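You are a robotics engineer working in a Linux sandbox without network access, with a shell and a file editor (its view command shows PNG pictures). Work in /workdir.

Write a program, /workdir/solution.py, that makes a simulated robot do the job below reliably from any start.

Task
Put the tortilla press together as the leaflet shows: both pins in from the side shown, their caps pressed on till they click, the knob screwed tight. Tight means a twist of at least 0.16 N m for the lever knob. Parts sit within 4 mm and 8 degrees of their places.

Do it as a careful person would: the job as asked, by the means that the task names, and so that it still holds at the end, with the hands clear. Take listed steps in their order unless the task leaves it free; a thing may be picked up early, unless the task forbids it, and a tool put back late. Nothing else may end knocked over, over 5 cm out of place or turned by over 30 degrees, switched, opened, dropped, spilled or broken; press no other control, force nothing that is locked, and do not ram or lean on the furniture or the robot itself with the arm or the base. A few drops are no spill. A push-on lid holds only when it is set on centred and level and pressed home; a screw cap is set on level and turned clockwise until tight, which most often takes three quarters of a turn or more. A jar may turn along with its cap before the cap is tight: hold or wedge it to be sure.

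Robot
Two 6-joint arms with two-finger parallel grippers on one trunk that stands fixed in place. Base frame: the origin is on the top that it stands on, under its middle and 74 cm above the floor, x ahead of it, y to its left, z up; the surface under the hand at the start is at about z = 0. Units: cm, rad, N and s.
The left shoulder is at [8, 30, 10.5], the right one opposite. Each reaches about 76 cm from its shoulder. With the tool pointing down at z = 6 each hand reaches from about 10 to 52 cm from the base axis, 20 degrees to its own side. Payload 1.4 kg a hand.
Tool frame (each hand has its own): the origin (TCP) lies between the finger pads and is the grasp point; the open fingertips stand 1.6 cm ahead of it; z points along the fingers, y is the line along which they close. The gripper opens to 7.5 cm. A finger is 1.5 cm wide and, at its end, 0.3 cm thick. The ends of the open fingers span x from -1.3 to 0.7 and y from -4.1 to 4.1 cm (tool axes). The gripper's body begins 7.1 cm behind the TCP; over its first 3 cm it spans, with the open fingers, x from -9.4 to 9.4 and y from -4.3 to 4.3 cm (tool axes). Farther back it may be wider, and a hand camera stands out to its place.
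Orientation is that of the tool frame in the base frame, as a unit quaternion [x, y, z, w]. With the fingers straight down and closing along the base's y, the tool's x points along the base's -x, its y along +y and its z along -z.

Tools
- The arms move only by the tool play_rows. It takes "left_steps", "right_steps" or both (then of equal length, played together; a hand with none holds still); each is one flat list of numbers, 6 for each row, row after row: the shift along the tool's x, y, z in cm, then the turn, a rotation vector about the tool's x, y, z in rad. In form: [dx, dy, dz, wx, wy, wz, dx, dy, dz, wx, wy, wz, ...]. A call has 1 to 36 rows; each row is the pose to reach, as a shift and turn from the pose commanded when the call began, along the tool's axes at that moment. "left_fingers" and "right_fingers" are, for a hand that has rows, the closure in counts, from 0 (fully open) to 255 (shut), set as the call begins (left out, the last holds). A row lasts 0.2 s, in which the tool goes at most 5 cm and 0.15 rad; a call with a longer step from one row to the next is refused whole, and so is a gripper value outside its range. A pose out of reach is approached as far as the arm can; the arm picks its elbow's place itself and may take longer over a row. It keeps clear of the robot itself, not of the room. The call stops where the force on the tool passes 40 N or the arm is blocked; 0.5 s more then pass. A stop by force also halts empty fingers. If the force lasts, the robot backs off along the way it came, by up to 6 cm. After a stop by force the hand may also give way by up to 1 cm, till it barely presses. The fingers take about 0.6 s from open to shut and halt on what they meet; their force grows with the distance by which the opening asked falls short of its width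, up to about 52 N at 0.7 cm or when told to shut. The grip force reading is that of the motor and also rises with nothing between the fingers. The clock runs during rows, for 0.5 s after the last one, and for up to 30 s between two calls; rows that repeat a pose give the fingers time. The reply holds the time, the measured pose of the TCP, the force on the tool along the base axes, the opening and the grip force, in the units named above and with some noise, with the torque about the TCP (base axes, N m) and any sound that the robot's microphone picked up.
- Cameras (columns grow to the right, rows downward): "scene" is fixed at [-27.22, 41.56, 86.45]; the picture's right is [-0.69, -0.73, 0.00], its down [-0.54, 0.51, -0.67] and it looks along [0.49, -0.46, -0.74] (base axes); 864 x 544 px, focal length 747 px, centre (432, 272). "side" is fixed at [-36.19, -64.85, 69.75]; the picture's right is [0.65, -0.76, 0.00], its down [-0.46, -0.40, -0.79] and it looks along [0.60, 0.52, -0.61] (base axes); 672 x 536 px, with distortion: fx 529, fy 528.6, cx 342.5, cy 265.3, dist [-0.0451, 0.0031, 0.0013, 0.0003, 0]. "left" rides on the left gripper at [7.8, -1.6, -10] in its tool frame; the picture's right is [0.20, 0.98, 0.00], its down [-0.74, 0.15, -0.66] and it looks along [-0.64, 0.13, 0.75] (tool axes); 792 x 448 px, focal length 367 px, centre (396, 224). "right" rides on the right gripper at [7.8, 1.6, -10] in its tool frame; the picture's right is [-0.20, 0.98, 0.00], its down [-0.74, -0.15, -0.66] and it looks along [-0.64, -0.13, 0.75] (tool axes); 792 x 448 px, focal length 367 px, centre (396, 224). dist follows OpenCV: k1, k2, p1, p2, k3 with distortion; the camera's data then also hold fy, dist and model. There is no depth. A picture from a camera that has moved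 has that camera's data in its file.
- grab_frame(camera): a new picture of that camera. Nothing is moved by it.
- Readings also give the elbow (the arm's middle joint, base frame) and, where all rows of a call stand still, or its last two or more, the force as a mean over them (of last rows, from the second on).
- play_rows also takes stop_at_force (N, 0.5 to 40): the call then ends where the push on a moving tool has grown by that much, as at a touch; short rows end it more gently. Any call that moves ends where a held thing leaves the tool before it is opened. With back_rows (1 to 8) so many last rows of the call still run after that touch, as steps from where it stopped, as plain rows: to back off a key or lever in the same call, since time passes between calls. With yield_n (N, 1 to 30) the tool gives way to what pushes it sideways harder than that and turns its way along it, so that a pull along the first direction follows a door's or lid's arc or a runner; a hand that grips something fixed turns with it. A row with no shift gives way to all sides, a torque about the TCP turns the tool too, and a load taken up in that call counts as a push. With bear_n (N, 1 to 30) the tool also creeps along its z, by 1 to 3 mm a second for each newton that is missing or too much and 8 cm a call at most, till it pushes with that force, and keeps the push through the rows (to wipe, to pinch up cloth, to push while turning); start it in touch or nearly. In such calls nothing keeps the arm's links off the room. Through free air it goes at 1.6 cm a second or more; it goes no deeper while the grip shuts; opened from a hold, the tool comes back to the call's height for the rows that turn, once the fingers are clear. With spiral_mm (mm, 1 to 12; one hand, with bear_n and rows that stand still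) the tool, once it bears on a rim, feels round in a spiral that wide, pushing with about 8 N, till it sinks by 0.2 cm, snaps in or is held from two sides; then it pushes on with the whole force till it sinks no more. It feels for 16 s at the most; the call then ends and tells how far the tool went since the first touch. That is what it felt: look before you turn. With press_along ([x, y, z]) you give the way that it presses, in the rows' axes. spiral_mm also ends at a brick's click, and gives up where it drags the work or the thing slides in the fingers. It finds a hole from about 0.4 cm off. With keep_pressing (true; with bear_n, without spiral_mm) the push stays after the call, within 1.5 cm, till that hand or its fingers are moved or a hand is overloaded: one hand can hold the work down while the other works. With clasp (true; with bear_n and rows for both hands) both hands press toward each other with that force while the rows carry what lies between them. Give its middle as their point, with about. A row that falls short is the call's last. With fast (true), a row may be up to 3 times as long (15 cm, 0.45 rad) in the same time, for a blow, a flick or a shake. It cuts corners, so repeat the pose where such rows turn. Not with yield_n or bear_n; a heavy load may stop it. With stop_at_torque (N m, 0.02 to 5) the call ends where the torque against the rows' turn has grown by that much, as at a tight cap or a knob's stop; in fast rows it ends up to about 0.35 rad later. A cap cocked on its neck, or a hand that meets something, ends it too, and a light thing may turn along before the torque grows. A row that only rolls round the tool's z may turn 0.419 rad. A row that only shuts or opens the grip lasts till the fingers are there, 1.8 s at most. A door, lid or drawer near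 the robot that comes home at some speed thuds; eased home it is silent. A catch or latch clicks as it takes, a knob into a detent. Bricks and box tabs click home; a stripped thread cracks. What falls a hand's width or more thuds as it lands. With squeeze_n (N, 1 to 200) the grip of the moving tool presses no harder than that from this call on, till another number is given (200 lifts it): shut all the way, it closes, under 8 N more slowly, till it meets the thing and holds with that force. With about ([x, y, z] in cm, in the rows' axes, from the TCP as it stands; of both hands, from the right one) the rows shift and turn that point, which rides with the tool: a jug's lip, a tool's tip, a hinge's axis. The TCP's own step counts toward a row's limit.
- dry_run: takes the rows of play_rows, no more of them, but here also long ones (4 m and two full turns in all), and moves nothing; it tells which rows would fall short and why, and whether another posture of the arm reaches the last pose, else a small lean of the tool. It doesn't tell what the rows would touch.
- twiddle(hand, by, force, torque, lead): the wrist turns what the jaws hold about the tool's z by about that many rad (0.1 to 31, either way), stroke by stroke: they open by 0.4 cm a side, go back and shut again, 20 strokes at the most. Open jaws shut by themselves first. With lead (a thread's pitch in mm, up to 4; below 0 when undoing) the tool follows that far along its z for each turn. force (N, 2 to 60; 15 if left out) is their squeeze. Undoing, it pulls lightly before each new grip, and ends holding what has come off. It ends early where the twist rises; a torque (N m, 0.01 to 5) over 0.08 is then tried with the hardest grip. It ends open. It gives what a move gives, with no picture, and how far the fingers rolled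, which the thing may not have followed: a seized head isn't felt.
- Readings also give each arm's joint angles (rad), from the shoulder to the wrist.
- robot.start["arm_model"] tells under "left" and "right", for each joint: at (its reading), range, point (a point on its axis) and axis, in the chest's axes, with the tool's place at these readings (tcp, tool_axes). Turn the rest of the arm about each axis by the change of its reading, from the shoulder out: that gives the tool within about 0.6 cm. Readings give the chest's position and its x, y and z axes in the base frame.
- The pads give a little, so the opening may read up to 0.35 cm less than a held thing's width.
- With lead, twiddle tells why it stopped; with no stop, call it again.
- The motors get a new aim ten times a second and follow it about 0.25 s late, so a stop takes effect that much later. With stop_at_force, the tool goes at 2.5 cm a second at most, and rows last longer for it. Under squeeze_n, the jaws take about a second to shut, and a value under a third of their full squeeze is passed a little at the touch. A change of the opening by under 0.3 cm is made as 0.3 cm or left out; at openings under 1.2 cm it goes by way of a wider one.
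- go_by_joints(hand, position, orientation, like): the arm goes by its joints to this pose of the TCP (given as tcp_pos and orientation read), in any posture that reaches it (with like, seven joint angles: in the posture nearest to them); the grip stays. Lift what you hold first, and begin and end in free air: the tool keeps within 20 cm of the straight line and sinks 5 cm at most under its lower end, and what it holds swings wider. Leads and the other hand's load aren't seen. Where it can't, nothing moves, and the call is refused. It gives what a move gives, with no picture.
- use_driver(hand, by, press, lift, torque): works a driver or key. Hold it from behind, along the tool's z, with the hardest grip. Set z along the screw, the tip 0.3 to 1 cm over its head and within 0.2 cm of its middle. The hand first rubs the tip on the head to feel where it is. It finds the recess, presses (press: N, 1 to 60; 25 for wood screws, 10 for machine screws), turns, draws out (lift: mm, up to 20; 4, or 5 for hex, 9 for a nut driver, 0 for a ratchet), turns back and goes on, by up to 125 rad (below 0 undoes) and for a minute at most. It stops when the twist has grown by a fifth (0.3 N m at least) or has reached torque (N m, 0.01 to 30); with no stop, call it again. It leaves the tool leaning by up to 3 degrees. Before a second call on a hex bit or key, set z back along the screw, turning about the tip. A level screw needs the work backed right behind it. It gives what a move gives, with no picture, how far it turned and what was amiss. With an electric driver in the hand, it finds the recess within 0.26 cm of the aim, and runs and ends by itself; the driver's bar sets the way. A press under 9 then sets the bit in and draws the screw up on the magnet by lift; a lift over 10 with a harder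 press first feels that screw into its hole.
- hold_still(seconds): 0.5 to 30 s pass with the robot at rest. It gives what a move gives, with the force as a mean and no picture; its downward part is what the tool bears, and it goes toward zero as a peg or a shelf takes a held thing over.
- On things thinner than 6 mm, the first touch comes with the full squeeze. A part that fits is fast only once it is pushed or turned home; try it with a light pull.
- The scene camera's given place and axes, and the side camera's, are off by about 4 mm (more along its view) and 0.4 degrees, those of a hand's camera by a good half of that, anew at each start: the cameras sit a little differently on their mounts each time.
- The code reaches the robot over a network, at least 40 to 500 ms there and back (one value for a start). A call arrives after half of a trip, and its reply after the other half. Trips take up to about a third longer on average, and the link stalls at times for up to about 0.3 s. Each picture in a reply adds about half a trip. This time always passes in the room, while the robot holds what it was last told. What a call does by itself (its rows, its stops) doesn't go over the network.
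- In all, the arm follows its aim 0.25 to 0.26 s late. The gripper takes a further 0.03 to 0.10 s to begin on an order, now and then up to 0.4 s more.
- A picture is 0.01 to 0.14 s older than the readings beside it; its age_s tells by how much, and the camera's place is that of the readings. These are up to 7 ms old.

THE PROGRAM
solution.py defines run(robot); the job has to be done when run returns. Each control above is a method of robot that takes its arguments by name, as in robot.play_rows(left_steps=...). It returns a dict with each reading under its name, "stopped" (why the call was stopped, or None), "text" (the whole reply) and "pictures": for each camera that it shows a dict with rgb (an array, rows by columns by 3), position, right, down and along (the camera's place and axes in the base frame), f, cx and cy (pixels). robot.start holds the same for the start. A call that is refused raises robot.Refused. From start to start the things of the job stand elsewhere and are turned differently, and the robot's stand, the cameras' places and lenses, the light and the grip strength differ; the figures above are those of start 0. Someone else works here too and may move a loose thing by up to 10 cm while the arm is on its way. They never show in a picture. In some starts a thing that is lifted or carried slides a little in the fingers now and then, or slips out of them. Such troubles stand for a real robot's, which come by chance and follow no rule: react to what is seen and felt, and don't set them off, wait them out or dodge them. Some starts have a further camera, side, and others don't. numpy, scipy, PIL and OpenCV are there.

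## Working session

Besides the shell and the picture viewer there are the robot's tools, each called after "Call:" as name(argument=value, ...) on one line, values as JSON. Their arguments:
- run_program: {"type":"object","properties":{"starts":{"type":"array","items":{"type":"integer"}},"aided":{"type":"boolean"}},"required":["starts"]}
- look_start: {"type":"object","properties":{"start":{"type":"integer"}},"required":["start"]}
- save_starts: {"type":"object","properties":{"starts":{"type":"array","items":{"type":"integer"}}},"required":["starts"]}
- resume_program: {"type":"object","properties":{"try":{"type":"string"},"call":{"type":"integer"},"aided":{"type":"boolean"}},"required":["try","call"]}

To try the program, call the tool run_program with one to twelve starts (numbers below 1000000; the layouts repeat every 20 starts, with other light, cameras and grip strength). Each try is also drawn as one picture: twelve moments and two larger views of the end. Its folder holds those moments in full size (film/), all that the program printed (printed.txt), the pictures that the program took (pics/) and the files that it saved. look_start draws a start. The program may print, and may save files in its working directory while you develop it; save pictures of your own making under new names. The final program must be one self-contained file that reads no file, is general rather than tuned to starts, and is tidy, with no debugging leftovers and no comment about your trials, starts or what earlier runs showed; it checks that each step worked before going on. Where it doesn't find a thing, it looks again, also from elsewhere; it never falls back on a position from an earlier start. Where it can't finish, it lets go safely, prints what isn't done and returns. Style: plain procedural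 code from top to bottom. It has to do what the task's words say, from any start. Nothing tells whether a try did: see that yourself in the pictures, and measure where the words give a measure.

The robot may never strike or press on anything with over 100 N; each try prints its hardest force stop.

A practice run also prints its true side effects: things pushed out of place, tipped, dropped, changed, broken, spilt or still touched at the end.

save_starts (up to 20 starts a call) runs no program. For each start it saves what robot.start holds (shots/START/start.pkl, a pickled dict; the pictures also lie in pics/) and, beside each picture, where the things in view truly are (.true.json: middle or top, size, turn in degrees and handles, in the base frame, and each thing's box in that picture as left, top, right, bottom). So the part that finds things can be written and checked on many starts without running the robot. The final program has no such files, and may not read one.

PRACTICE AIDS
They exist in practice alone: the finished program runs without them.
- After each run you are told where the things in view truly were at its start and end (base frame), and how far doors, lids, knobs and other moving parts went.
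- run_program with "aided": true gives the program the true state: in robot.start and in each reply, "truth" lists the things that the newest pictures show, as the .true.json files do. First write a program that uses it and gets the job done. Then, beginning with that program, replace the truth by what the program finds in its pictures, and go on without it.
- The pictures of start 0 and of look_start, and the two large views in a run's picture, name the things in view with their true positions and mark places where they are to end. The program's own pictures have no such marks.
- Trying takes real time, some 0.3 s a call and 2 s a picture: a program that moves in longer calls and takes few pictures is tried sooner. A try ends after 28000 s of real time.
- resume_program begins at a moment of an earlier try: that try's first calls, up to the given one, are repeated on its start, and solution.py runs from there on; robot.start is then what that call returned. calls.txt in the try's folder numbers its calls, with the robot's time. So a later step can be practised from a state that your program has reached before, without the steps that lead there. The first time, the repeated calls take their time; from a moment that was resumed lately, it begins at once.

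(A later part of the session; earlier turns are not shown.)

```bash
cd /workdir && cat src/d_motion.py
```

```text
# ---------------------------------------------------------------- keeping clear

BERTH = 1.2  # extra room between one arm and the thick parts of the other


def rim_distance(points):
    """How far points are from the nearest tray rim, seen from above."""
    return np.min([np.abs((np.abs(apply(inv(T), points)[..., :2]) - TRAY_HALF).max(-1) + 0.6) - 0.6
                   for T in S['trays'].values()], 0)


def room_distance(points):
    """How far points are from the table, the trays, the trunk, and the room kept free round the trays for what stands there."""
    x, y, z = np.moveaxis(points, -1, 0)
    left, right = [S['trays'][hand][:2, 3] for hand in HANDS]
    beyond = np.maximum(y - left[1], right[1] - y) - TRAY_HALF[1]
    far = max(left[0], right[0]) + TRAY_HALF[0]
    return np.min([z - TRAY_FLOOR, np.maximum(rim_distance(points), z - 1.6),
                   np.maximum(2.5 - beyond, z - 7.5), np.maximum(7 - beyond, z - 12.5),
                   np.maximum((far + 0.5 * z - x) / 1.12, np.abs(y - (left[1] + right[1]) / 2) - 23),
                   np.hypot(x + 0.3 * np.maximum(z - 8, 0), y) - np.where(z < 10, 5.5, 3.5)], 0)


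def things_distance(points, ignore=()):
    d = np.full(len(points), 20.)
    for name in S['things']:
        if name not in ignore:
            local = apply(inv(place(name)), points)
            corners = MODELS[kind(name)]['edges'][:, :3]
            near = (np.maximum(corners.min(0) - local, local - corners.max(0)) < 10).all(1)
            if near.any():
                d[near] = np.minimum(d[near], distance_to(MODELS[kind(name)], local[near]))
    return d


def between(a, b):
    """The least gap between each ball of a and the balls of b."""
    return (norm(a[..., None, :3] - b[..., None, :, :3], axis=-1) - b[..., None, :, 3]).min(-1) - a[..., 3]


def claimed(hand):
    """The balls round an arm where it is and where it is about to go."""
    return body_balls(hand, [true_joints(hand)] + S[hand]['ahead'], gap(hand)).reshape(-1, 4)


def clearance(hand, joints, opening, ignore=()):
    """The room left round an arm for each row of true joint angles. Fingers and load may come 1 cm nearer than the rest."""
    held = held_by(hand)
    balls = body_balls(hand, joints, opening)
    wrist, shoulder = [balls[:, k, :2] - balls[:, -1, :2] for k in (17, -2)]
    room = np.minimum(between(balls[:, HAND_BALLS], balls[:, SHOULDER_BALLS]).min(1), (wrist * unit(shoulder)).sum(1) - 8)
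    allowance = np.zeros(balls.shape[1])
    allowance[FINGER_BALLS], allowance[SHOULDER_BALLS] = 1, 9
    if held and held not in ignore:
        points = MODELS[kind(held)]['edges'][:, :3]
        points = apply(relative(held, hand), points[::len(points) // 40 + 1])
        cargo = apply(chain(hand, joints)[0], points)
        balls = np.hstack([balls, np.pad(cargo, ((0, 0), (0, 0), (0, 1)))])
        allowance = np.r_[allowance, np.ones(len(points))]
    things = things_distance(balls[..., :3].reshape(-1, 3), (held, *ignore)).reshape(balls.shape[:2])
    fixed = np.minimum(room_distance(balls[..., :3]), things) - balls[..., 3] + allowance
    if OTHER[hand] not in ignore:
        other = claimed(OTHER[hand])
        fixed = np.min([fixed, between(balls, other) - BERTH * (balls[..., 3] > 3), between(balls, other[other[:, 3] > 3]) - BERTH], 0)
    return np.minimum(room, fixed.min(1))


def can_be_at(hand, T, opening, ignore=(), margin=0.1, room=0.7):
    """Whether a hand reaches a pose and has room there, once the other arm is out of the way."""
    q, spare = solve_arm(hand, T)
    return spare > margin and clearance(hand, [q], opening, (OTHER[hand], *ignore))[0] > room


# ---------------------------------------------------------------- moving

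STIFFNESS = np.array([8000, 8000, 8000, 1000, 1000, 1000.])  # of the joints, N cm a rad
STICTION = np.array([6, 10, 12, 7, 4, 4]) / 1000             # rad
DOWN = frame(R=np.diag([-1., 1, -1]))


def take_in(reply):
    """Note a reply's readings, and whether a click was heard."""
    S['reply'] = reply
    S['clicked'] |= any(line.startswith('heard') and ('snap' in line or 'click' in line) for line in reply['text'].split('\n'))
    for hand in HANDS:
        note_joints(hand, tool_reading(reply, hand))
    return reply


def lose(name, words):
    """Forget a thing that has fallen, but for the spot where the search for it will begin."""
    T = place(name)
    S['lost'][name] = lying(kind(name), *apply(T, MIDDLE[kind(name)])[:2], heading(T))
    del S['things'][name]
    raise RuntimeError(f'the {kind(name)} {words}')


def check_grips():
    for hand in HANDS:
        name = held_by(hand)
        if name and gap(hand) < 0.5 * WIDTH[kind(name)]:
            lose(name, f'slipped out of the {hand} hand')


def play(paths, **options):
    """Lead one or both hands through lists of poses as they are read. False if that was cut short."""
    n = max(map(len, paths.values()))
    for first in range(0, n, 20):
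        part = {hand: [poses[k * len(poses) // n] for k in range(first, min(n, first + 20))] for hand, poses in paths.items()}
        steps = {hand + '_steps': [float(v) for T in poses for v in diff(np.eye(4), inv(S[hand]['command']) @ T)]
                 for hand, poses in part.items()}
        reply = take_in(S['robot'].play_rows(**steps, **options))
        cut = reply['stopped'] or 'out of reach' in reply['text']
        for hand, poses in part.items():
            S[hand]['command'] = tool_reading(reply, hand) if cut else poses[-1]
        trace('play', part, options, reply)
        if cut:
            take_in(S['robot'].hold_still(seconds=0.5))
        check_grips()
        if cut:
            return False
    return True


def rows(hand, stations, pace=4.):
    """Rows of at most pace cm from the commanded pose through a list of true joint angles."""
    q = solve_arm(hand, S[hand]['command'], S[hand]['q'])[0]
    q, poses = q + joint_errors(hand, q, S['x']), [S[hand]['command']]
    for goal in stations:
        n, longest = 0, 2
        while longest > 1:
            n = max(n + 1, int(n * longest))
            leg = [as_read(hand, step) for step in np.linspace(q, goal, n + 1)[1:]]
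            longest = max(max(norm(d[:3]) / pace, norm(d[3:]) / 0.14) for d in map(diff, poses[-1:] + leg, leg))
        q, poses = goal, poses + leg
    return poses[1:]


def joints_at(hand, T):
    q, margin = solve_arm(hand, T, S[hand]['q'])
    if margin < -0.06:
        raise RuntimeError(f'the {hand} hand cannot reach')
    return q


def straight(hand, T):
    """Joint angles along the straight line from where the tool is to T."""
    here = tool_pose(hand)
    d = diff(here, T)
    n = int(max(norm(d[:3]) / 3, norm(d[3:]) / 0.13)) + 1
    return [joints_at(hand, moved(here, d * (k + 1) / n)) for k in range(n)]


def glide(hand, T, pace=1.5, **options):
    return play({hand: rows(hand, straight(hand, T), pace)}, **options)


def dither(q):
    """A fading tremble about q that frees the joints from their friction."""
    return [q + a * STICTION for a in (1, 1, -0.75, -0.75, 0.5, 0.5, -0.25, -0.25, 0)]


def creep(hand, *stations):
    """Go slowly through joint angles that may lie beyond a touch, trembling at each."""
    return play({hand: rows(hand, [q for station in stations for q in dither(station)], 0.4)})


def settle(hand, T, tolerance=0.1, pace=1.5):
    """Bring the tool to T through free air, and take out what it rests off its command."""
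    for k in range(4):
        stations = straight(hand, T)
        if not play({hand: rows(hand, stations + dither(stations[-1]), pace)}):
            return False
        miss = diff(tool_pose(hand), T)
        trace('settle', hand, miss)
        if norm(miss[:3]) > 2:
            return False
        miss = norm(miss * [1, 1, 1, 5, 5, 5])
        command = S[hand]['command']
        S[hand]['command'] = moved(command, np.clip(miss / 0.2, 0.3, 1) * diff(command, tool_reading(S['reply'], hand)))
        if miss < tolerance:
            break
    return miss < 0.3


def pushing(hand, T, point, force):
    """The joint angles to command so that the springy arm, held up at T, pushes on a point without tilting."""
    q = joints_at(hand, T)
    _, axes, points = chain(hand, q)
    return q + np.cross(axes, point - points) @ force / STIFFNESS


def relax(*hands):
    """Command the hands to where they are, so that they stop pushing."""
    play({hand: rows(hand, [true_joints(hand)], 1.5) for hand in hands})


def fingers(hand, opening):
    return {hand + '_fingers': int(round(255 * (1 - opening / 7.5)))}


def set_fingers(hand, opening, **options):
    play({hand: [S[hand]['command']] * 3}, **fingers(hand, opening), **options)


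def raised(hand, q, z):
    T = chain(hand, q)[0]
    limits = S[hand]['range']
    return np.clip(solve_arm(hand, shift(z=max(0, z - T[2, 3])) @ T, q)[0], np.minimum(q, limits[:, 0] + 0.1),
                   np.maximum(q, limits[:, 1] - 0.1))


def route(hand, goal, opening):
    """Stations in joint angles that lead to goal clear of everything, or None: direct, raised, or found by random trees."""
    start, limits, rng = true_joints(hand), S[hand]['range'], S['rng']
    ends = clearance(hand, [start, goal], opening) - 0.4

    def free(*stations):
        joints = np.vstack([np.linspace(a, b, int(np.abs(b - a).max() / 0.04) + 2) for a, b in zip(stations, stations[1:])])
        needed = np.min([end + 8 * np.abs(joints - q)[:, :5].max(1) for end, q in zip(ends, (start, goal))], 0)
        return (clearance(hand, joints, opening) > np.minimum(needed, 2.5)).all()

    if free(start, goal):
        return [goal]
    for z in (9, 12, 15, 19):
        stations = [raised(hand, start, z), raised(hand, goal, z), goal]
        if free(start, *stations):
            return stations
    trees = [[start]], [[goal]]
    for k in range(300):
        path = trees[k % 2][rng.integers(len(trees[k % 2]))]
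        q = np.clip(path[-1] + rng.normal(0, 0.25, 6) - (0, 0.1, 0, 0, 0, 0), limits[:, 0] + 0.1, limits[:, 1] - 0.1)
        if -1.2 < q[0] < 1.6 and q[2] > 0.8 and 0.6 < q[4] < 2.5 and free(path[-1], q):
            trees[k % 2].append(path + [q])
            meeting = min(trees[1 - k % 2], key=lambda other: norm((other[-1] - q)[:4]))
            if free(q, meeting[-1]):
                stations = (path + [q] + meeting[::-1])[::1 - 2 * (k % 2)]
                for j in range(len(stations) - 2, 0, -1):
                    if free(stations[j - 1], stations[j + 1]):
                        del stations[j]
                return stations[1:]
    return None


def go_to(hand, goal, opening):
    """Take a free way to joint angles. Empty fingers go to an opening: before the way if narrower, after it if wider."""
    before = gap(hand)
    opening = before if opening is None else opening
    stations = clearance(hand, [goal], opening)[0] > 0.4 and route(hand, goal, min(before, opening))
    if not stations:
        return False
    if opening < before - 0.3:
        set_fingers(hand, opening)
    if not play({hand: rows(hand, [q for q in stations for _ in range(2)][:-1], 2 if held_by(hand) else 4.8)}):
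        return False
    reading = tool_reading(S['reply'], hand)
    if norm(diff(S[hand]['command'], reading)[:3]) > 0.5:
        S[hand]['command'] = reading
    if opening > before + 0.3:
        set_fingers(hand, opening)
    return True


def idle(hand):
    return not held_by(hand) and not S[hand]['ahead']


def travel(hand, T, opening=None, ask=True):
    """Go to T by a free way, asking the other hand to make room if need be."""
    goal, margin = solve_arm(hand, T)
    for _ in range(3 * (margin > 0)):
        if go_to(hand, goal, opening):
            return
        if ask and idle(OTHER[hand]):
            park(OTHER[hand])
    raise RuntimeError(f'the {hand} hand found no free way')


def approach(hand, poses, opening=None):
    """Travel to the first pose, where the hand is clear of the work, and keep the room for the others free."""
    withdraw(hand)
    joints = [solve_arm(hand, T)[0] for T in poses]
    if between(body_balls(hand, joints, gap(hand)), claimed(OTHER[hand])).min() < 3 and idle(OTHER[hand]):
        park(OTHER[hand])
    travel(hand, poses[0], opening)
    S[hand]['ahead'] = joints


def withdraw(hand):
    """Go straight back to where the last approach ended."""
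    joints, S[hand]['ahead'] = S[hand]['ahead'], []
    if joints:
        glide(hand, chain(hand, joints[0])[0], 1)


def park(hand):
    """Take a hand out of the other one's way, to hang over its own side."""
    if abs(tool_pose(hand)[1, 3]) < 27 or tool_pose(hand)[2, 3] < 9:
        travel(hand, shift(30, SIDE[hand] * 31, 16) @ DOWN @ turn(y=-15), ask=False)


# ---------------------------------------------------------------- looking

def landmarks(name, T=None, near=None, within=4.):
    """Some points on a thing, where it is or at a pose: all over it, or near a place."""
    points = apply(place(name) if T is None else T, MODELS[kind(name)]['edges'][:, :3])
    if near is not None:
        points = points[norm(points - near, axis=1) < within]
    return points[::len(points) // 16 + 1]


def view_costs(hand, joints, marks, side, distance, opening):
    """How badly each posture serves to see marks ({thing: points}) from a side and a distance, and the room it lacks."""
    points, owners = np.vstack(list(marks.values())), np.repeat(list(marks), [len(p) for p in marks.values()])
    tools, camera = chain(hand, joints)[0], mount(hand)
    eyes, local = (tools @ camera)[:, :3, 3], apply(inv(tools), points)
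    seen = apply(inv(camera), local)
    angles = np.arctan2(seen[..., :2], seen[..., 2:])
    outside = np.maximum(np.abs(angles) - (0.72, 0.45), 0).sum(2)
    lost = hidden(model(*map(hull, finger_pieces(opening))), camera[:3, 3], local.reshape(-1, 3))
    starts, ends = np.repeat(eyes, len(points), 0), np.tile(points, (len(eyes), 1))
    for name in S['things']:
        back = inv(place(name))
        lost |= hidden(MODELS[kind(name)], apply(back, starts), apply(back, ends)) & np.tile(owners != name, len(eyes))
    for *centre, r in body_balls(OTHER[hand], true_joints(OTHER[hand]), gap(OTHER[hand]))[HAND_BALLS]:
        along = np.clip(((centre - starts) * (ends - starts)).sum(1) / ((ends - starts) ** 2).sum(1), 0, 1)
        lost |= norm(starts + along[:, None] * (ends - starts) - centre, axis=1) < 0.9 * r
    lost = lost.reshape(outside.shape) | (outside > 0) | (angles[..., 1] > 0.3)
    sights = eyes - points.mean(0)
    ranges = norm(sights, axis=1) / distance
    lack = np.maximum(np.maximum(3.3 - clearance(hand, joints, opening), (9 if opening > 7 else 6) - tools[:, 2, 3]), 0)
    cost = 2 * np.maximum(ranges, ranges ** -3) + (np.arccos(0.9999 * unit(sights) @ unit(side)) / 0.6) ** 2
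    cost += 5 * (lost + outside).mean(1) + 0.7 * angles[..., 0].mean(1) ** 2 + lack
    return cost + 1.5 * (1 + tools[:, 2, 2]) ** 2 + 0.15 * norm(joints - true_joints(hand), axis=1), lack


def viewpoint(hand, marks, *wishes):
    """True joint angles for a good view, bred from random postures; None if none has room."""
    rng, errors = S['rng'], joint_errors(hand, S[hand]['q'], S['x'])
    low = np.maximum(S[hand]['range'][:, 0] + errors + 0.12, (-1, -9, 0.85, -9, 0.7, -9))
    high = np.minimum(S[hand]['range'][:, 1] + errors - 0.12, (1.45, 9, 9, 9, 2.4, 9))
    out = np.vstack(list(marks.values())).mean(0) - S[hand]['point'][0]
    facing = np.arctan2(out[1], out[0]) * S[hand]['axis'][0][2]
    best = rng.normal((facing, 0.1, 1.8, 1, 1.57, 0), (0.4, 0.4, 0.4, 0.3, 0.3, 1.3), (500, 6))
    for step in (0, 0.2, 0.14, 0.08, 0.04):
        joints = np.repeat(best, 500 // len(best), 0)
        joints = np.clip(joints + rng.normal(0, step, (500, 6)) * (0.6, 0.7, 0.7, 1, 1, 2), low, high)
        cost, lack = view_costs(hand, joints, marks, *wishes)
        best = joints[np.argsort(cost)[:25]]
    k = np.argmin(cost + 99 * (lack > 0.3))
    return joints[k] if lack[k] <= 0.3 else None


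def view(hand, marks, side, distance, opening=1.3):
    """Take a picture of marks with an empty hand's camera."""
    for _ in range(3):
        goal = viewpoint(hand, marks, side, distance, opening)
        if goal is not None and go_to(hand, goal, opening):
            pic = snap(hand)
            if gap(hand) > 7.45:
                observe_fingers(pic)
            return pic
    return None
```

```bash
cd /workdir && cat src/e_handling.py
```

```text
# ---------------------------------------------------------------- searching

USER = dict(base='right', plate='left', lever='right', pin='right', cap='left', knob='right')
VIEW_DISTANCE = dict(base=26, plate=23, lever=24, pin=17, cap=17, knob=18)
HEAP = (0, 1.3, 2.8, 4.4, 6)  # heights at which a fallen thing is looked for
TUMBLES = dict(lever=[turn(x=a) for a in (0, 35, -35, 90, -90)], pin=[turn(y=a) for a in (0, 20, -20)])


def overview():
    return [snap(camera) for camera in ('scene', 'side') if camera in S['cameras']]


def usual_area(what):
    """The middle and half size of the area where a kind of part is laid out."""
    if what == 'base':
        return np.mean([T[:2, 3] for T in S['trays'].values()], 0) - (3, 0), (18, 11)
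    return S['trays'][USER[what]][:2, 3], TRAY_HALF


def new_fits(pic, name, centre, half, z=0.):
    """Fits of a thing that lies z over the table, but for those that only show another, known thing."""
    what, eye = kind(name), pic['pose'][:3, 3]
    twins = [apply(place(other), MIDDLE[what]) - eye for other in S['things'] if other != name and kind(other) == what]
    fits = [(score, shift(z=z) @ T) for score, T in search(dict(pic, pose=shift(z=-z) @ pic['pose']), what, centre, half)]
    return [(score, T) for score, T in fits
            if all(norm(np.cross(twin, unit(apply(T, MIDDLE[what]) - eye))) > (1.3 if what == 'cap' else 3) for twin in twins)]


def guesses(hand, name, last):
    """Poses to look for a thing at: where it was, what the fixed cameras show, then all over the table."""
    what = kind(name)
    centre, half = usual_area(what)
    if last is not None:
        yield last
    for area in ((centre, half), ((28, usual_area('base')[0][1]), (26, 48))):
        tried = []
        fits = [fit for pic in overview() for fit in new_fits(pic, name, *area)]
        for score, T in sorted(fits, key=lambda fit: -fit[0]):
            if score > 0.33 and len(tried) < 3 and all(norm(diff(T, other) * [1, 1, 1, 5, 5, 5 * (what in ('base', 'plate'))]) > 7 for other in tried):
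                tried.append(T)
                yield T
    spots = list(itertools.product((14, 28, 42), usual_area('base')[0][1] + np.arange(-2.5, 2.6) * 15))
    for x, y in sorted(spots, key=lambda spot: norm(spot - (centre if last is None else last[:2, 3])))[:12]:
        yield lying(what, x, y, 0)


def recognise(pic, name, guess):
    """Take the best fit of a lying thing round a guess, if there is a good one."""
    what, results, before = kind(name), [], (dict(S['things']), S['x'].copy(), S['P'].copy())
    doubts = (1.2, 1.2, 0.06), (0.3, 2 if what in ('pin', 'cap') else 0.3, 7)
    for k, T in enumerate([guess] + [T for _, T in new_fits(pic, name, apply(guess, MIDDLE[what]), (10, 10))[:3]]):
        believe(name, 'table', T, *doubts)
        results.append((match(pic, name, new=True)[0], k, T))
    score, _, T = max(results)
    believe(name, 'table', T, *doubts)
    found = score > GOOD_FIT[what] + 0.07
    if found:
        correct(*match(pic, name)[1])
    else:
        S['things'], S['x'], S['P'] = before
    trace('observe', pic, name, score * found, 'new')
    return found


def fit_in_all(pics, name, T):
    """Pull a pose onto the edges in several pictures. Gives the mean score and the pose."""
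    shape = MODELS[kind(name)]
    for width in (7, 5, 3.5, 2.2, 1.5):
        cov, scores = spread(np.eye(3), 1.5, 15), []
        for pic in pics:
            R, prior = np.kron(np.eye(2), pic['pose'][:3, :3]), inv(pic['pose']) @ T
            fitted, score, H = refine(pic, shape, prior, prior, R.T @ inv(cov) @ R, in_the_way(pic, name), (width,))
            T, cov = pic['pose'] @ fitted, R @ inv(H) @ R.T + spread(np.eye(3), 0.08, 0.3)
            scores.append(score)
    return np.mean(scores), T


def has_room(name, T):
    """Whether a thing at a pose would stick neither in the table nor in another thing."""
    points = apply(T, MODELS[kind(name)]['edges'][:, :3])
    return points[:, 2].min() > -0.5 and things_distance(points, [name]).min() > -0.45


def recognise_fallen(pic, name, guess):
    """Fit a thing that may lie askew, or on top of something, in pictures from three sides."""
    hand, what = pic['camera'], kind(name)
    fits = [fit for z in HEAP for fit in new_fits(pic, name, apply(guess, MIDDLE[what]), (10, 10), z)]
    score, guess = max(fits, key=lambda fit: fit[0], default=(0, None))
    if score < 0.33:
        return False
    sides = (0.7, 0.5 * SIDE[hand], 1), (-0.5, SIDE[hand], 0.8)
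    pics = list(filter(None, [pic] + [view(hand, {name: landmarks(name, guess)}, side, VIEW_DISTANCE[what], 7.5) for side in sides]))
    fits = [fit_in_all(pics[k:] + pics[:k], name, T @ tumble) for k, pic in enumerate(pics) for z in HEAP
            for _, T in new_fits(pic, name, apply(guess, MIDDLE[what]), (5, 5), z)[:3] for tumble in TUMBLES.get(what, [np.eye(4)])]
    score, T = max((fit for fit in fits if has_room(name, fit[1])), key=lambda fit: fit[0], default=(0, None))
    trace('note', 'fell', score, *([T[:3, 3], T[2, :3]] if score else []))
    if score > GOOD_FIT[what]:
        believe(name, 'table', T, 0.2, 1.5)
        observe(pics[-1], name)
    return score > GOOD_FIT[what]


def tell_ends(hand, name):
    """Look at an end of a lying cap, and learn from the dark bore or its absence which way round it lies."""
    for end in (-1, 1):
        pic = view(hand, {name: landmarks(name)}, place(name)[:3, :3] @ (end, 0, 0.9), VIEW_DISTANCE['cap'], 7.5)
        if pic and observe(pic, name):
            T = inv(pic['pose']) @ place(name)
            facing, ring = unit(inv(T)[:3, 3])[0], spokes(np.array([1., 0, 0]), 16)
            middle, rim = [colours_at(pic, T, np.vstack([r * ring for r in radii]) + (np.sign(facing) * CAP_HALF, 0, 0))[:, 0]
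                           for radii in ((0.08, 0.2), (0.5, 0.6))]
            if abs(facing) > 0.4 and len(middle) + len(rim) > 56:
                trace('note', 'ends', facing, np.median(rim) - np.percentile(middle, 25))
                if (np.median(rim) - np.percentile(middle, 25) > 0.2) != (facing > 0):
                    believe(name, 'table', level(place(name)) @ turn(z=180), (0.3, 0.3, 0.06), (0.3, 2, 4))
                return True
    return False


def find(hand, name):
    """Look for a lying thing until a hand's camera shows it."""
    what = kind(name)
    last = level(place(name)) if name in S['things'] else S['lost'].get(name)
    for guess in guesses(hand, name, last):
        marks = np.vstack([landmarks(name, guess), apply(guess, MIDDLE[what]) + 4 * spokes(np.array([0, 0, 1.]), 8)])
        pic = view(hand, {name: marks}, (-0.3, 0.35 * SIDE[hand] * (what == 'base'), 1), VIEW_DISTANCE[what], 7.5)
        found = pic and (recognise_fallen if name in S['lost'] else recognise)(pic, name, guess)
        if found and (what != 'cap' or tell_ends(hand, name)):
            return
    raise RuntimeError(f'the {what} was not found')


def look_at_base(hand, side):
    pic = 'base' in S['things'] and view(hand, {'base': landmarks('base')}, side, VIEW_DISTANCE['base'], 7.5)
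    return bool(pic) and observe(pic, 'base')


def survey():
    """Find the trays and the large parts, and learn the arms' errors by looking at them from several sides."""
    if not find_trays(overview()):
        play({hand: rows(hand, [S[hand]['q'] + (0, -0.5, 0, -0.2, 0, 0)]) for hand in HANDS})
        if not find_trays(overview()):
            raise RuntimeError('the trays were not found')
    find('right', 'base')
    for hand, side in (('right', (0.6, -0.5, 1)), ('right', (-0.6, -1, 1)), ('left', (-0.3, 0.35, 1)), ('left', (0.6, 0.6, 1))):
        park(OTHER[hand])
        if not look_at_base(hand, side):
            find(hand, 'base')
    for name in ('plate', 'lever', 'knob'):
        find(USER[name], name)
    pic = snap('scene')
    for name in ('base', 'plate', 'lever'):
        score, update = match(pic, name)
        trace('observe', pic, name, score, False)
        if score:
            correct(*update)
    find_trays(S['album'])


# ---------------------------------------------------------------- picking up and putting down

def gripping(point, yaw=0., roll=0., lean=0., pad=0.):
    """The tool's pose with a spot on its pads at a point: pointing down, then leant forward, rolled and yawed."""
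    return shift(*point) @ turn(z=yaw) @ turn(x=roll) @ DOWN @ turn(y=-lean) @ shift(z=-pad)


ROLLS = (0, -12, 12, -24, 24)
GRIPS = dict(
    base=[gripping((x, 0, z - 0.2), yaw, 0, lean, 0.3) for lean in (10, 30, -10) for x, z in (LOW, TALL) for yaw in (0, 180)],
    plate=[gripping((-0.7, 0, 2.45), yaw, 0, lean, 0.7) for yaw in (0, 180) for lean in (0, 15)],
    lever=[gripping((-11.3, 0, 0), yaw, 0, lean, 0.95) for yaw in (0, 180) for lean in (0, 15)],
    pin=[gripping((-0.1, 0, 0), yaw, 0, lean, 0.95) for yaw in (0, -7, -14, 180) for lean in (15, 7, 0, -7)],
    cap=[gripping((-0.15, 0, 0), yaw, 0, lean, 1) for lean in (25, 15, 5, -5) for yaw in (0, 10)]
    + [gripping((-0.15, 0, 0), 180, 0, lean, 1) for lean in (15, 0)],
    knob=[gripping((0, 0, 2.45), yaw, 0, lean, 0.4) for lean in (10, 0, -10) for yaw in sorted(range(-150, 181, 30), key=abs)])


def wide(what):
    """The opening with which a part is approached."""
    return min(7.5, WIDTH[what] + 2.6)


def resting(name):
    """A lying thing's pose as it is gripped: a long thing's without a roll, the knob's with no heading."""
    T = place(name)
    if name == 'knob':
        return frame(T[:3, 3])
    return T if name in ('base', 'plate') else level(T) @ turn(y=-np.degrees(np.arcsin(T[2, 0])))


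def toppled(name):
    """The quarter turns by which the lever lies on its side."""
    return round(place(name)[2, 1] / 1.4) if name == 'lever' else 0


def usable_grips(hand, name, goals, margin):
    """The grips with which a thing can be taken through all poses of one of the goals."""
    what = kind(name)
    grips = GRIPS[what][:4] if what == 'cap' else GRIPS[what]  # only a leaning hand leaves the other one room to press
    return [G for G in grips if any(all(can_be_at(hand, T @ G, WIDTH[what], THINGS, margin) for T in goal) for goal in goals)]


def first_grip(hand, name, grips, T, margin=0.1):
    """The first of the grips in which a thing can be lifted from a pose."""
    return next((G for G in grips if can_be_at(hand, T @ G, wide(kind(name)), [name], margin)
                 and solve_arm(hand, shift(z=5) @ T @ G)[1] > 0.02), None)


def tight_grips(hand, name):
    """Grips for a thing that lies against something: moved sideways, so that one finger comes down close along it."""
    what = kind(name)
    for G in GRIPS[what]:
        probes = apply(resting(name) @ G, [(0, s * (WIDTH[what] / 2 + 0.7), 1) for s in (1, -1)])
        room = np.minimum(rim_distance(probes), things_distance(probes, [name]))
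        G = G @ shift(y=np.sign(room[0] - room[1]) * (1.4 if what in ('pin', 'cap') else 0.95))
        if can_be_at(hand, resting(name) @ G, wide(what), [name], 0.03, -0.3):
            yield G


def free_spots(name):
    """Poses in which a thing could lie clear of the rims and of the other things, the nearest first."""
    what, here = kind(name), apply(place(name), MIDDLE[kind(name)])
    points = MODELS[what]['edges'][::6, :3]
    for dx, dy in sorted(itertools.product(np.arange(-16, 17, 2), repeat=2), key=norm):
        for a in sorted(range(-180, 180, 15), key=lambda a: abs(wrap(a - dict(pin=90, cap=-90).get(what, 0)))):
            T = lying(what, here[0] + dx, here[1] + dy, a)
            spread_out = apply(T, points)
            if rim_distance(spread_out).min() > 1.2 and room_distance(spread_out + (0, 0, 3)).min() > 1.5 \
                    and things_distance(spread_out, [name]).min() > 2:
                yield T


def grasp(hand, name, G):
    """Shut the fingers on a thing, looking at it on the way down."""
    what = kind(name)
    travel(hand, shift(z=5) @ resting(name) @ G, wide(what))
    for height in (2.2, 0):
        if not observe(snap(hand), name):
            glide(hand, shift(z=5 - 2 * height) @ tool_pose(hand))
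            if name not in S['lost']:
                find(hand, name)
            raise RuntimeError(f'the {what} was not where it had been seen')
        goal = shift(z=height) @ resting(name) @ G
        if not glide(hand, goal, stop_at_force=12) or not height and not settle(hand, goal, 0.13 if what in ('pin', 'cap') else 0.3):
            glide(hand, shift(z=5) @ goal)
            raise RuntimeError(f'the fingers met something at the {what}')
    set_fingers(hand, WIDTH[what] + 0.5)
    set_fingers(hand, 0, squeeze_n=200)
    trace('grasp', hand, name, diff(inv(G), relative(name, hand)))
    if not -0.5 < gap(hand) - WIDTH[what] < 0.3:
        set_fingers(hand, wide(what))
        glide(hand, shift(z=5) @ tool_pose(hand))
        raise RuntimeError(f'the grip on the {what} failed')
    S['lost'].pop(name, None)
    squared = inv(G) @ turn(z=wrap(2 * heading(G)) / 2) @ turn(x=90 * toppled(name))
    tilt = 2.5 if what != 'pin' else 6 if name in S['taken'] else 1.5  # a pin lies level only on its rest
    believe(name, hand, shift(y=-squared[1, 3]) @ squared, (0.2, 0.03, 0.2), (0.5, tilt, 0.5))
    S['taken'].add(name)


def let_go(hand, on='table', spare=2.):
    """Stop pushing, open the fingers and lift them off the thing, which then counts as lying on another."""
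    name = held_by(hand)
    relax(hand)
    T = relative(name, on)
    if on == 'table':
        T = lying(kind(name), *apply(T, MIDDLE[kind(name)])[:2], heading(T))
    believe(name, on, T, *(((0.7, 0.7, 0.05), (0.3, 0.3, 4)) if on == 'table' else (0.2, 1.5)))
    set_fingers(hand, min(7.5, WIDTH[kind(name)] + spare))
    S[hand]['ahead'], closing = [], tool_pose(hand)[:3, 1]
    glide(hand, shift(*4 * unit((0, 0, 1) - closing[2] * closing)) @ tool_pose(hand))


def holding(name, pose):
    """The tool's pose that puts the thing it holds at a pose."""
    return pose @ inv(relative(name, parent(name)))


def set_down(hand, pose):
    name = held_by(hand)
    travel(hand, holding(name, shift(z=3) @ pose))
    settle(hand, holding(name, shift(z=1) @ pose), 0.3)
    glide(hand, holding(name, shift(z=-0.4) @ pose), 0.5)
    let_go(hand)


def lay_down(hand):
    """Put what a hand holds on a free spot on its own side."""
    name = held_by(hand)
    if name:
        park(hand)
        for T in free_spots(name):
            if all(can_be_at(hand, holding(name, shift(z=z) @ T), gap(hand) + 2, [name]) for z in (0, 4)):
                return set_down(hand, T)
        raise RuntimeError(f'there is no free spot for the {kind(name)}')


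def better_spot(hand, name, useful):
    """A grip that a thing allows where it lies, and a pose to let it go in, so that a useful grip can be had."""
    possible = [G for G in GRIPS[kind(name)] if first_grip(hand, name, [G], resting(name)) is not None] or list(tight_grips(hand, name))
    tipping = shift(z=1.5 * abs(toppled(name))) @ turn(x=-45 * toppled(name))
    for T in free_spots(name) if possible else ():
        if first_grip(hand, name, useful, T, 0.25) is not None:
            G = first_grip(hand, name, possible, T @ tipping)
            if G is not None:
                return G, T @ tipping @ turn(x=90 * toppled(name))
    raise RuntimeError(f'the {kind(name)} cannot be gripped where it lies')


def pick_up(name, goals):
    """Lift a thing in a grip that suits one of the goals; where none can be had, lay it down better first."""
    hand = USER[kind(name)]
    if parent(name) == hand:
        doubt(name, (0.2, 0, 0.2), (0, 3, 0))
        if observe(snap(hand), name) and any(all(solve_arm(hand, holding(name, T))[1] > 0.03 for T in goal) for goal in goals):
            return
        lay_down(hand)
    park(OTHER[hand])
    if name not in S['things'] or name in S['lost']:
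        find(hand, name)
    useful = usable_grips(hand, name, goals, 0.1) or usable_grips(hand, name, goals, 0.03)
    if not useful:
        raise RuntimeError(f'the place for the {kind(name)} is out of reach')
    for _ in range(3):
        G, spot = first_grip(hand, name, useful, resting(name)), None
        if G is None or toppled(name):
            G, spot = better_spot(hand, name, useful)
        grasp(hand, name, G)
        glide(hand, shift(z=4.5) @ tool_pose(hand), 1)
        observe(snap(hand), name)
        if spot is None:
            return
        set_down(hand, spot)
    raise RuntimeError(f'the {kind(name)} could not be turned to a good grip')
```

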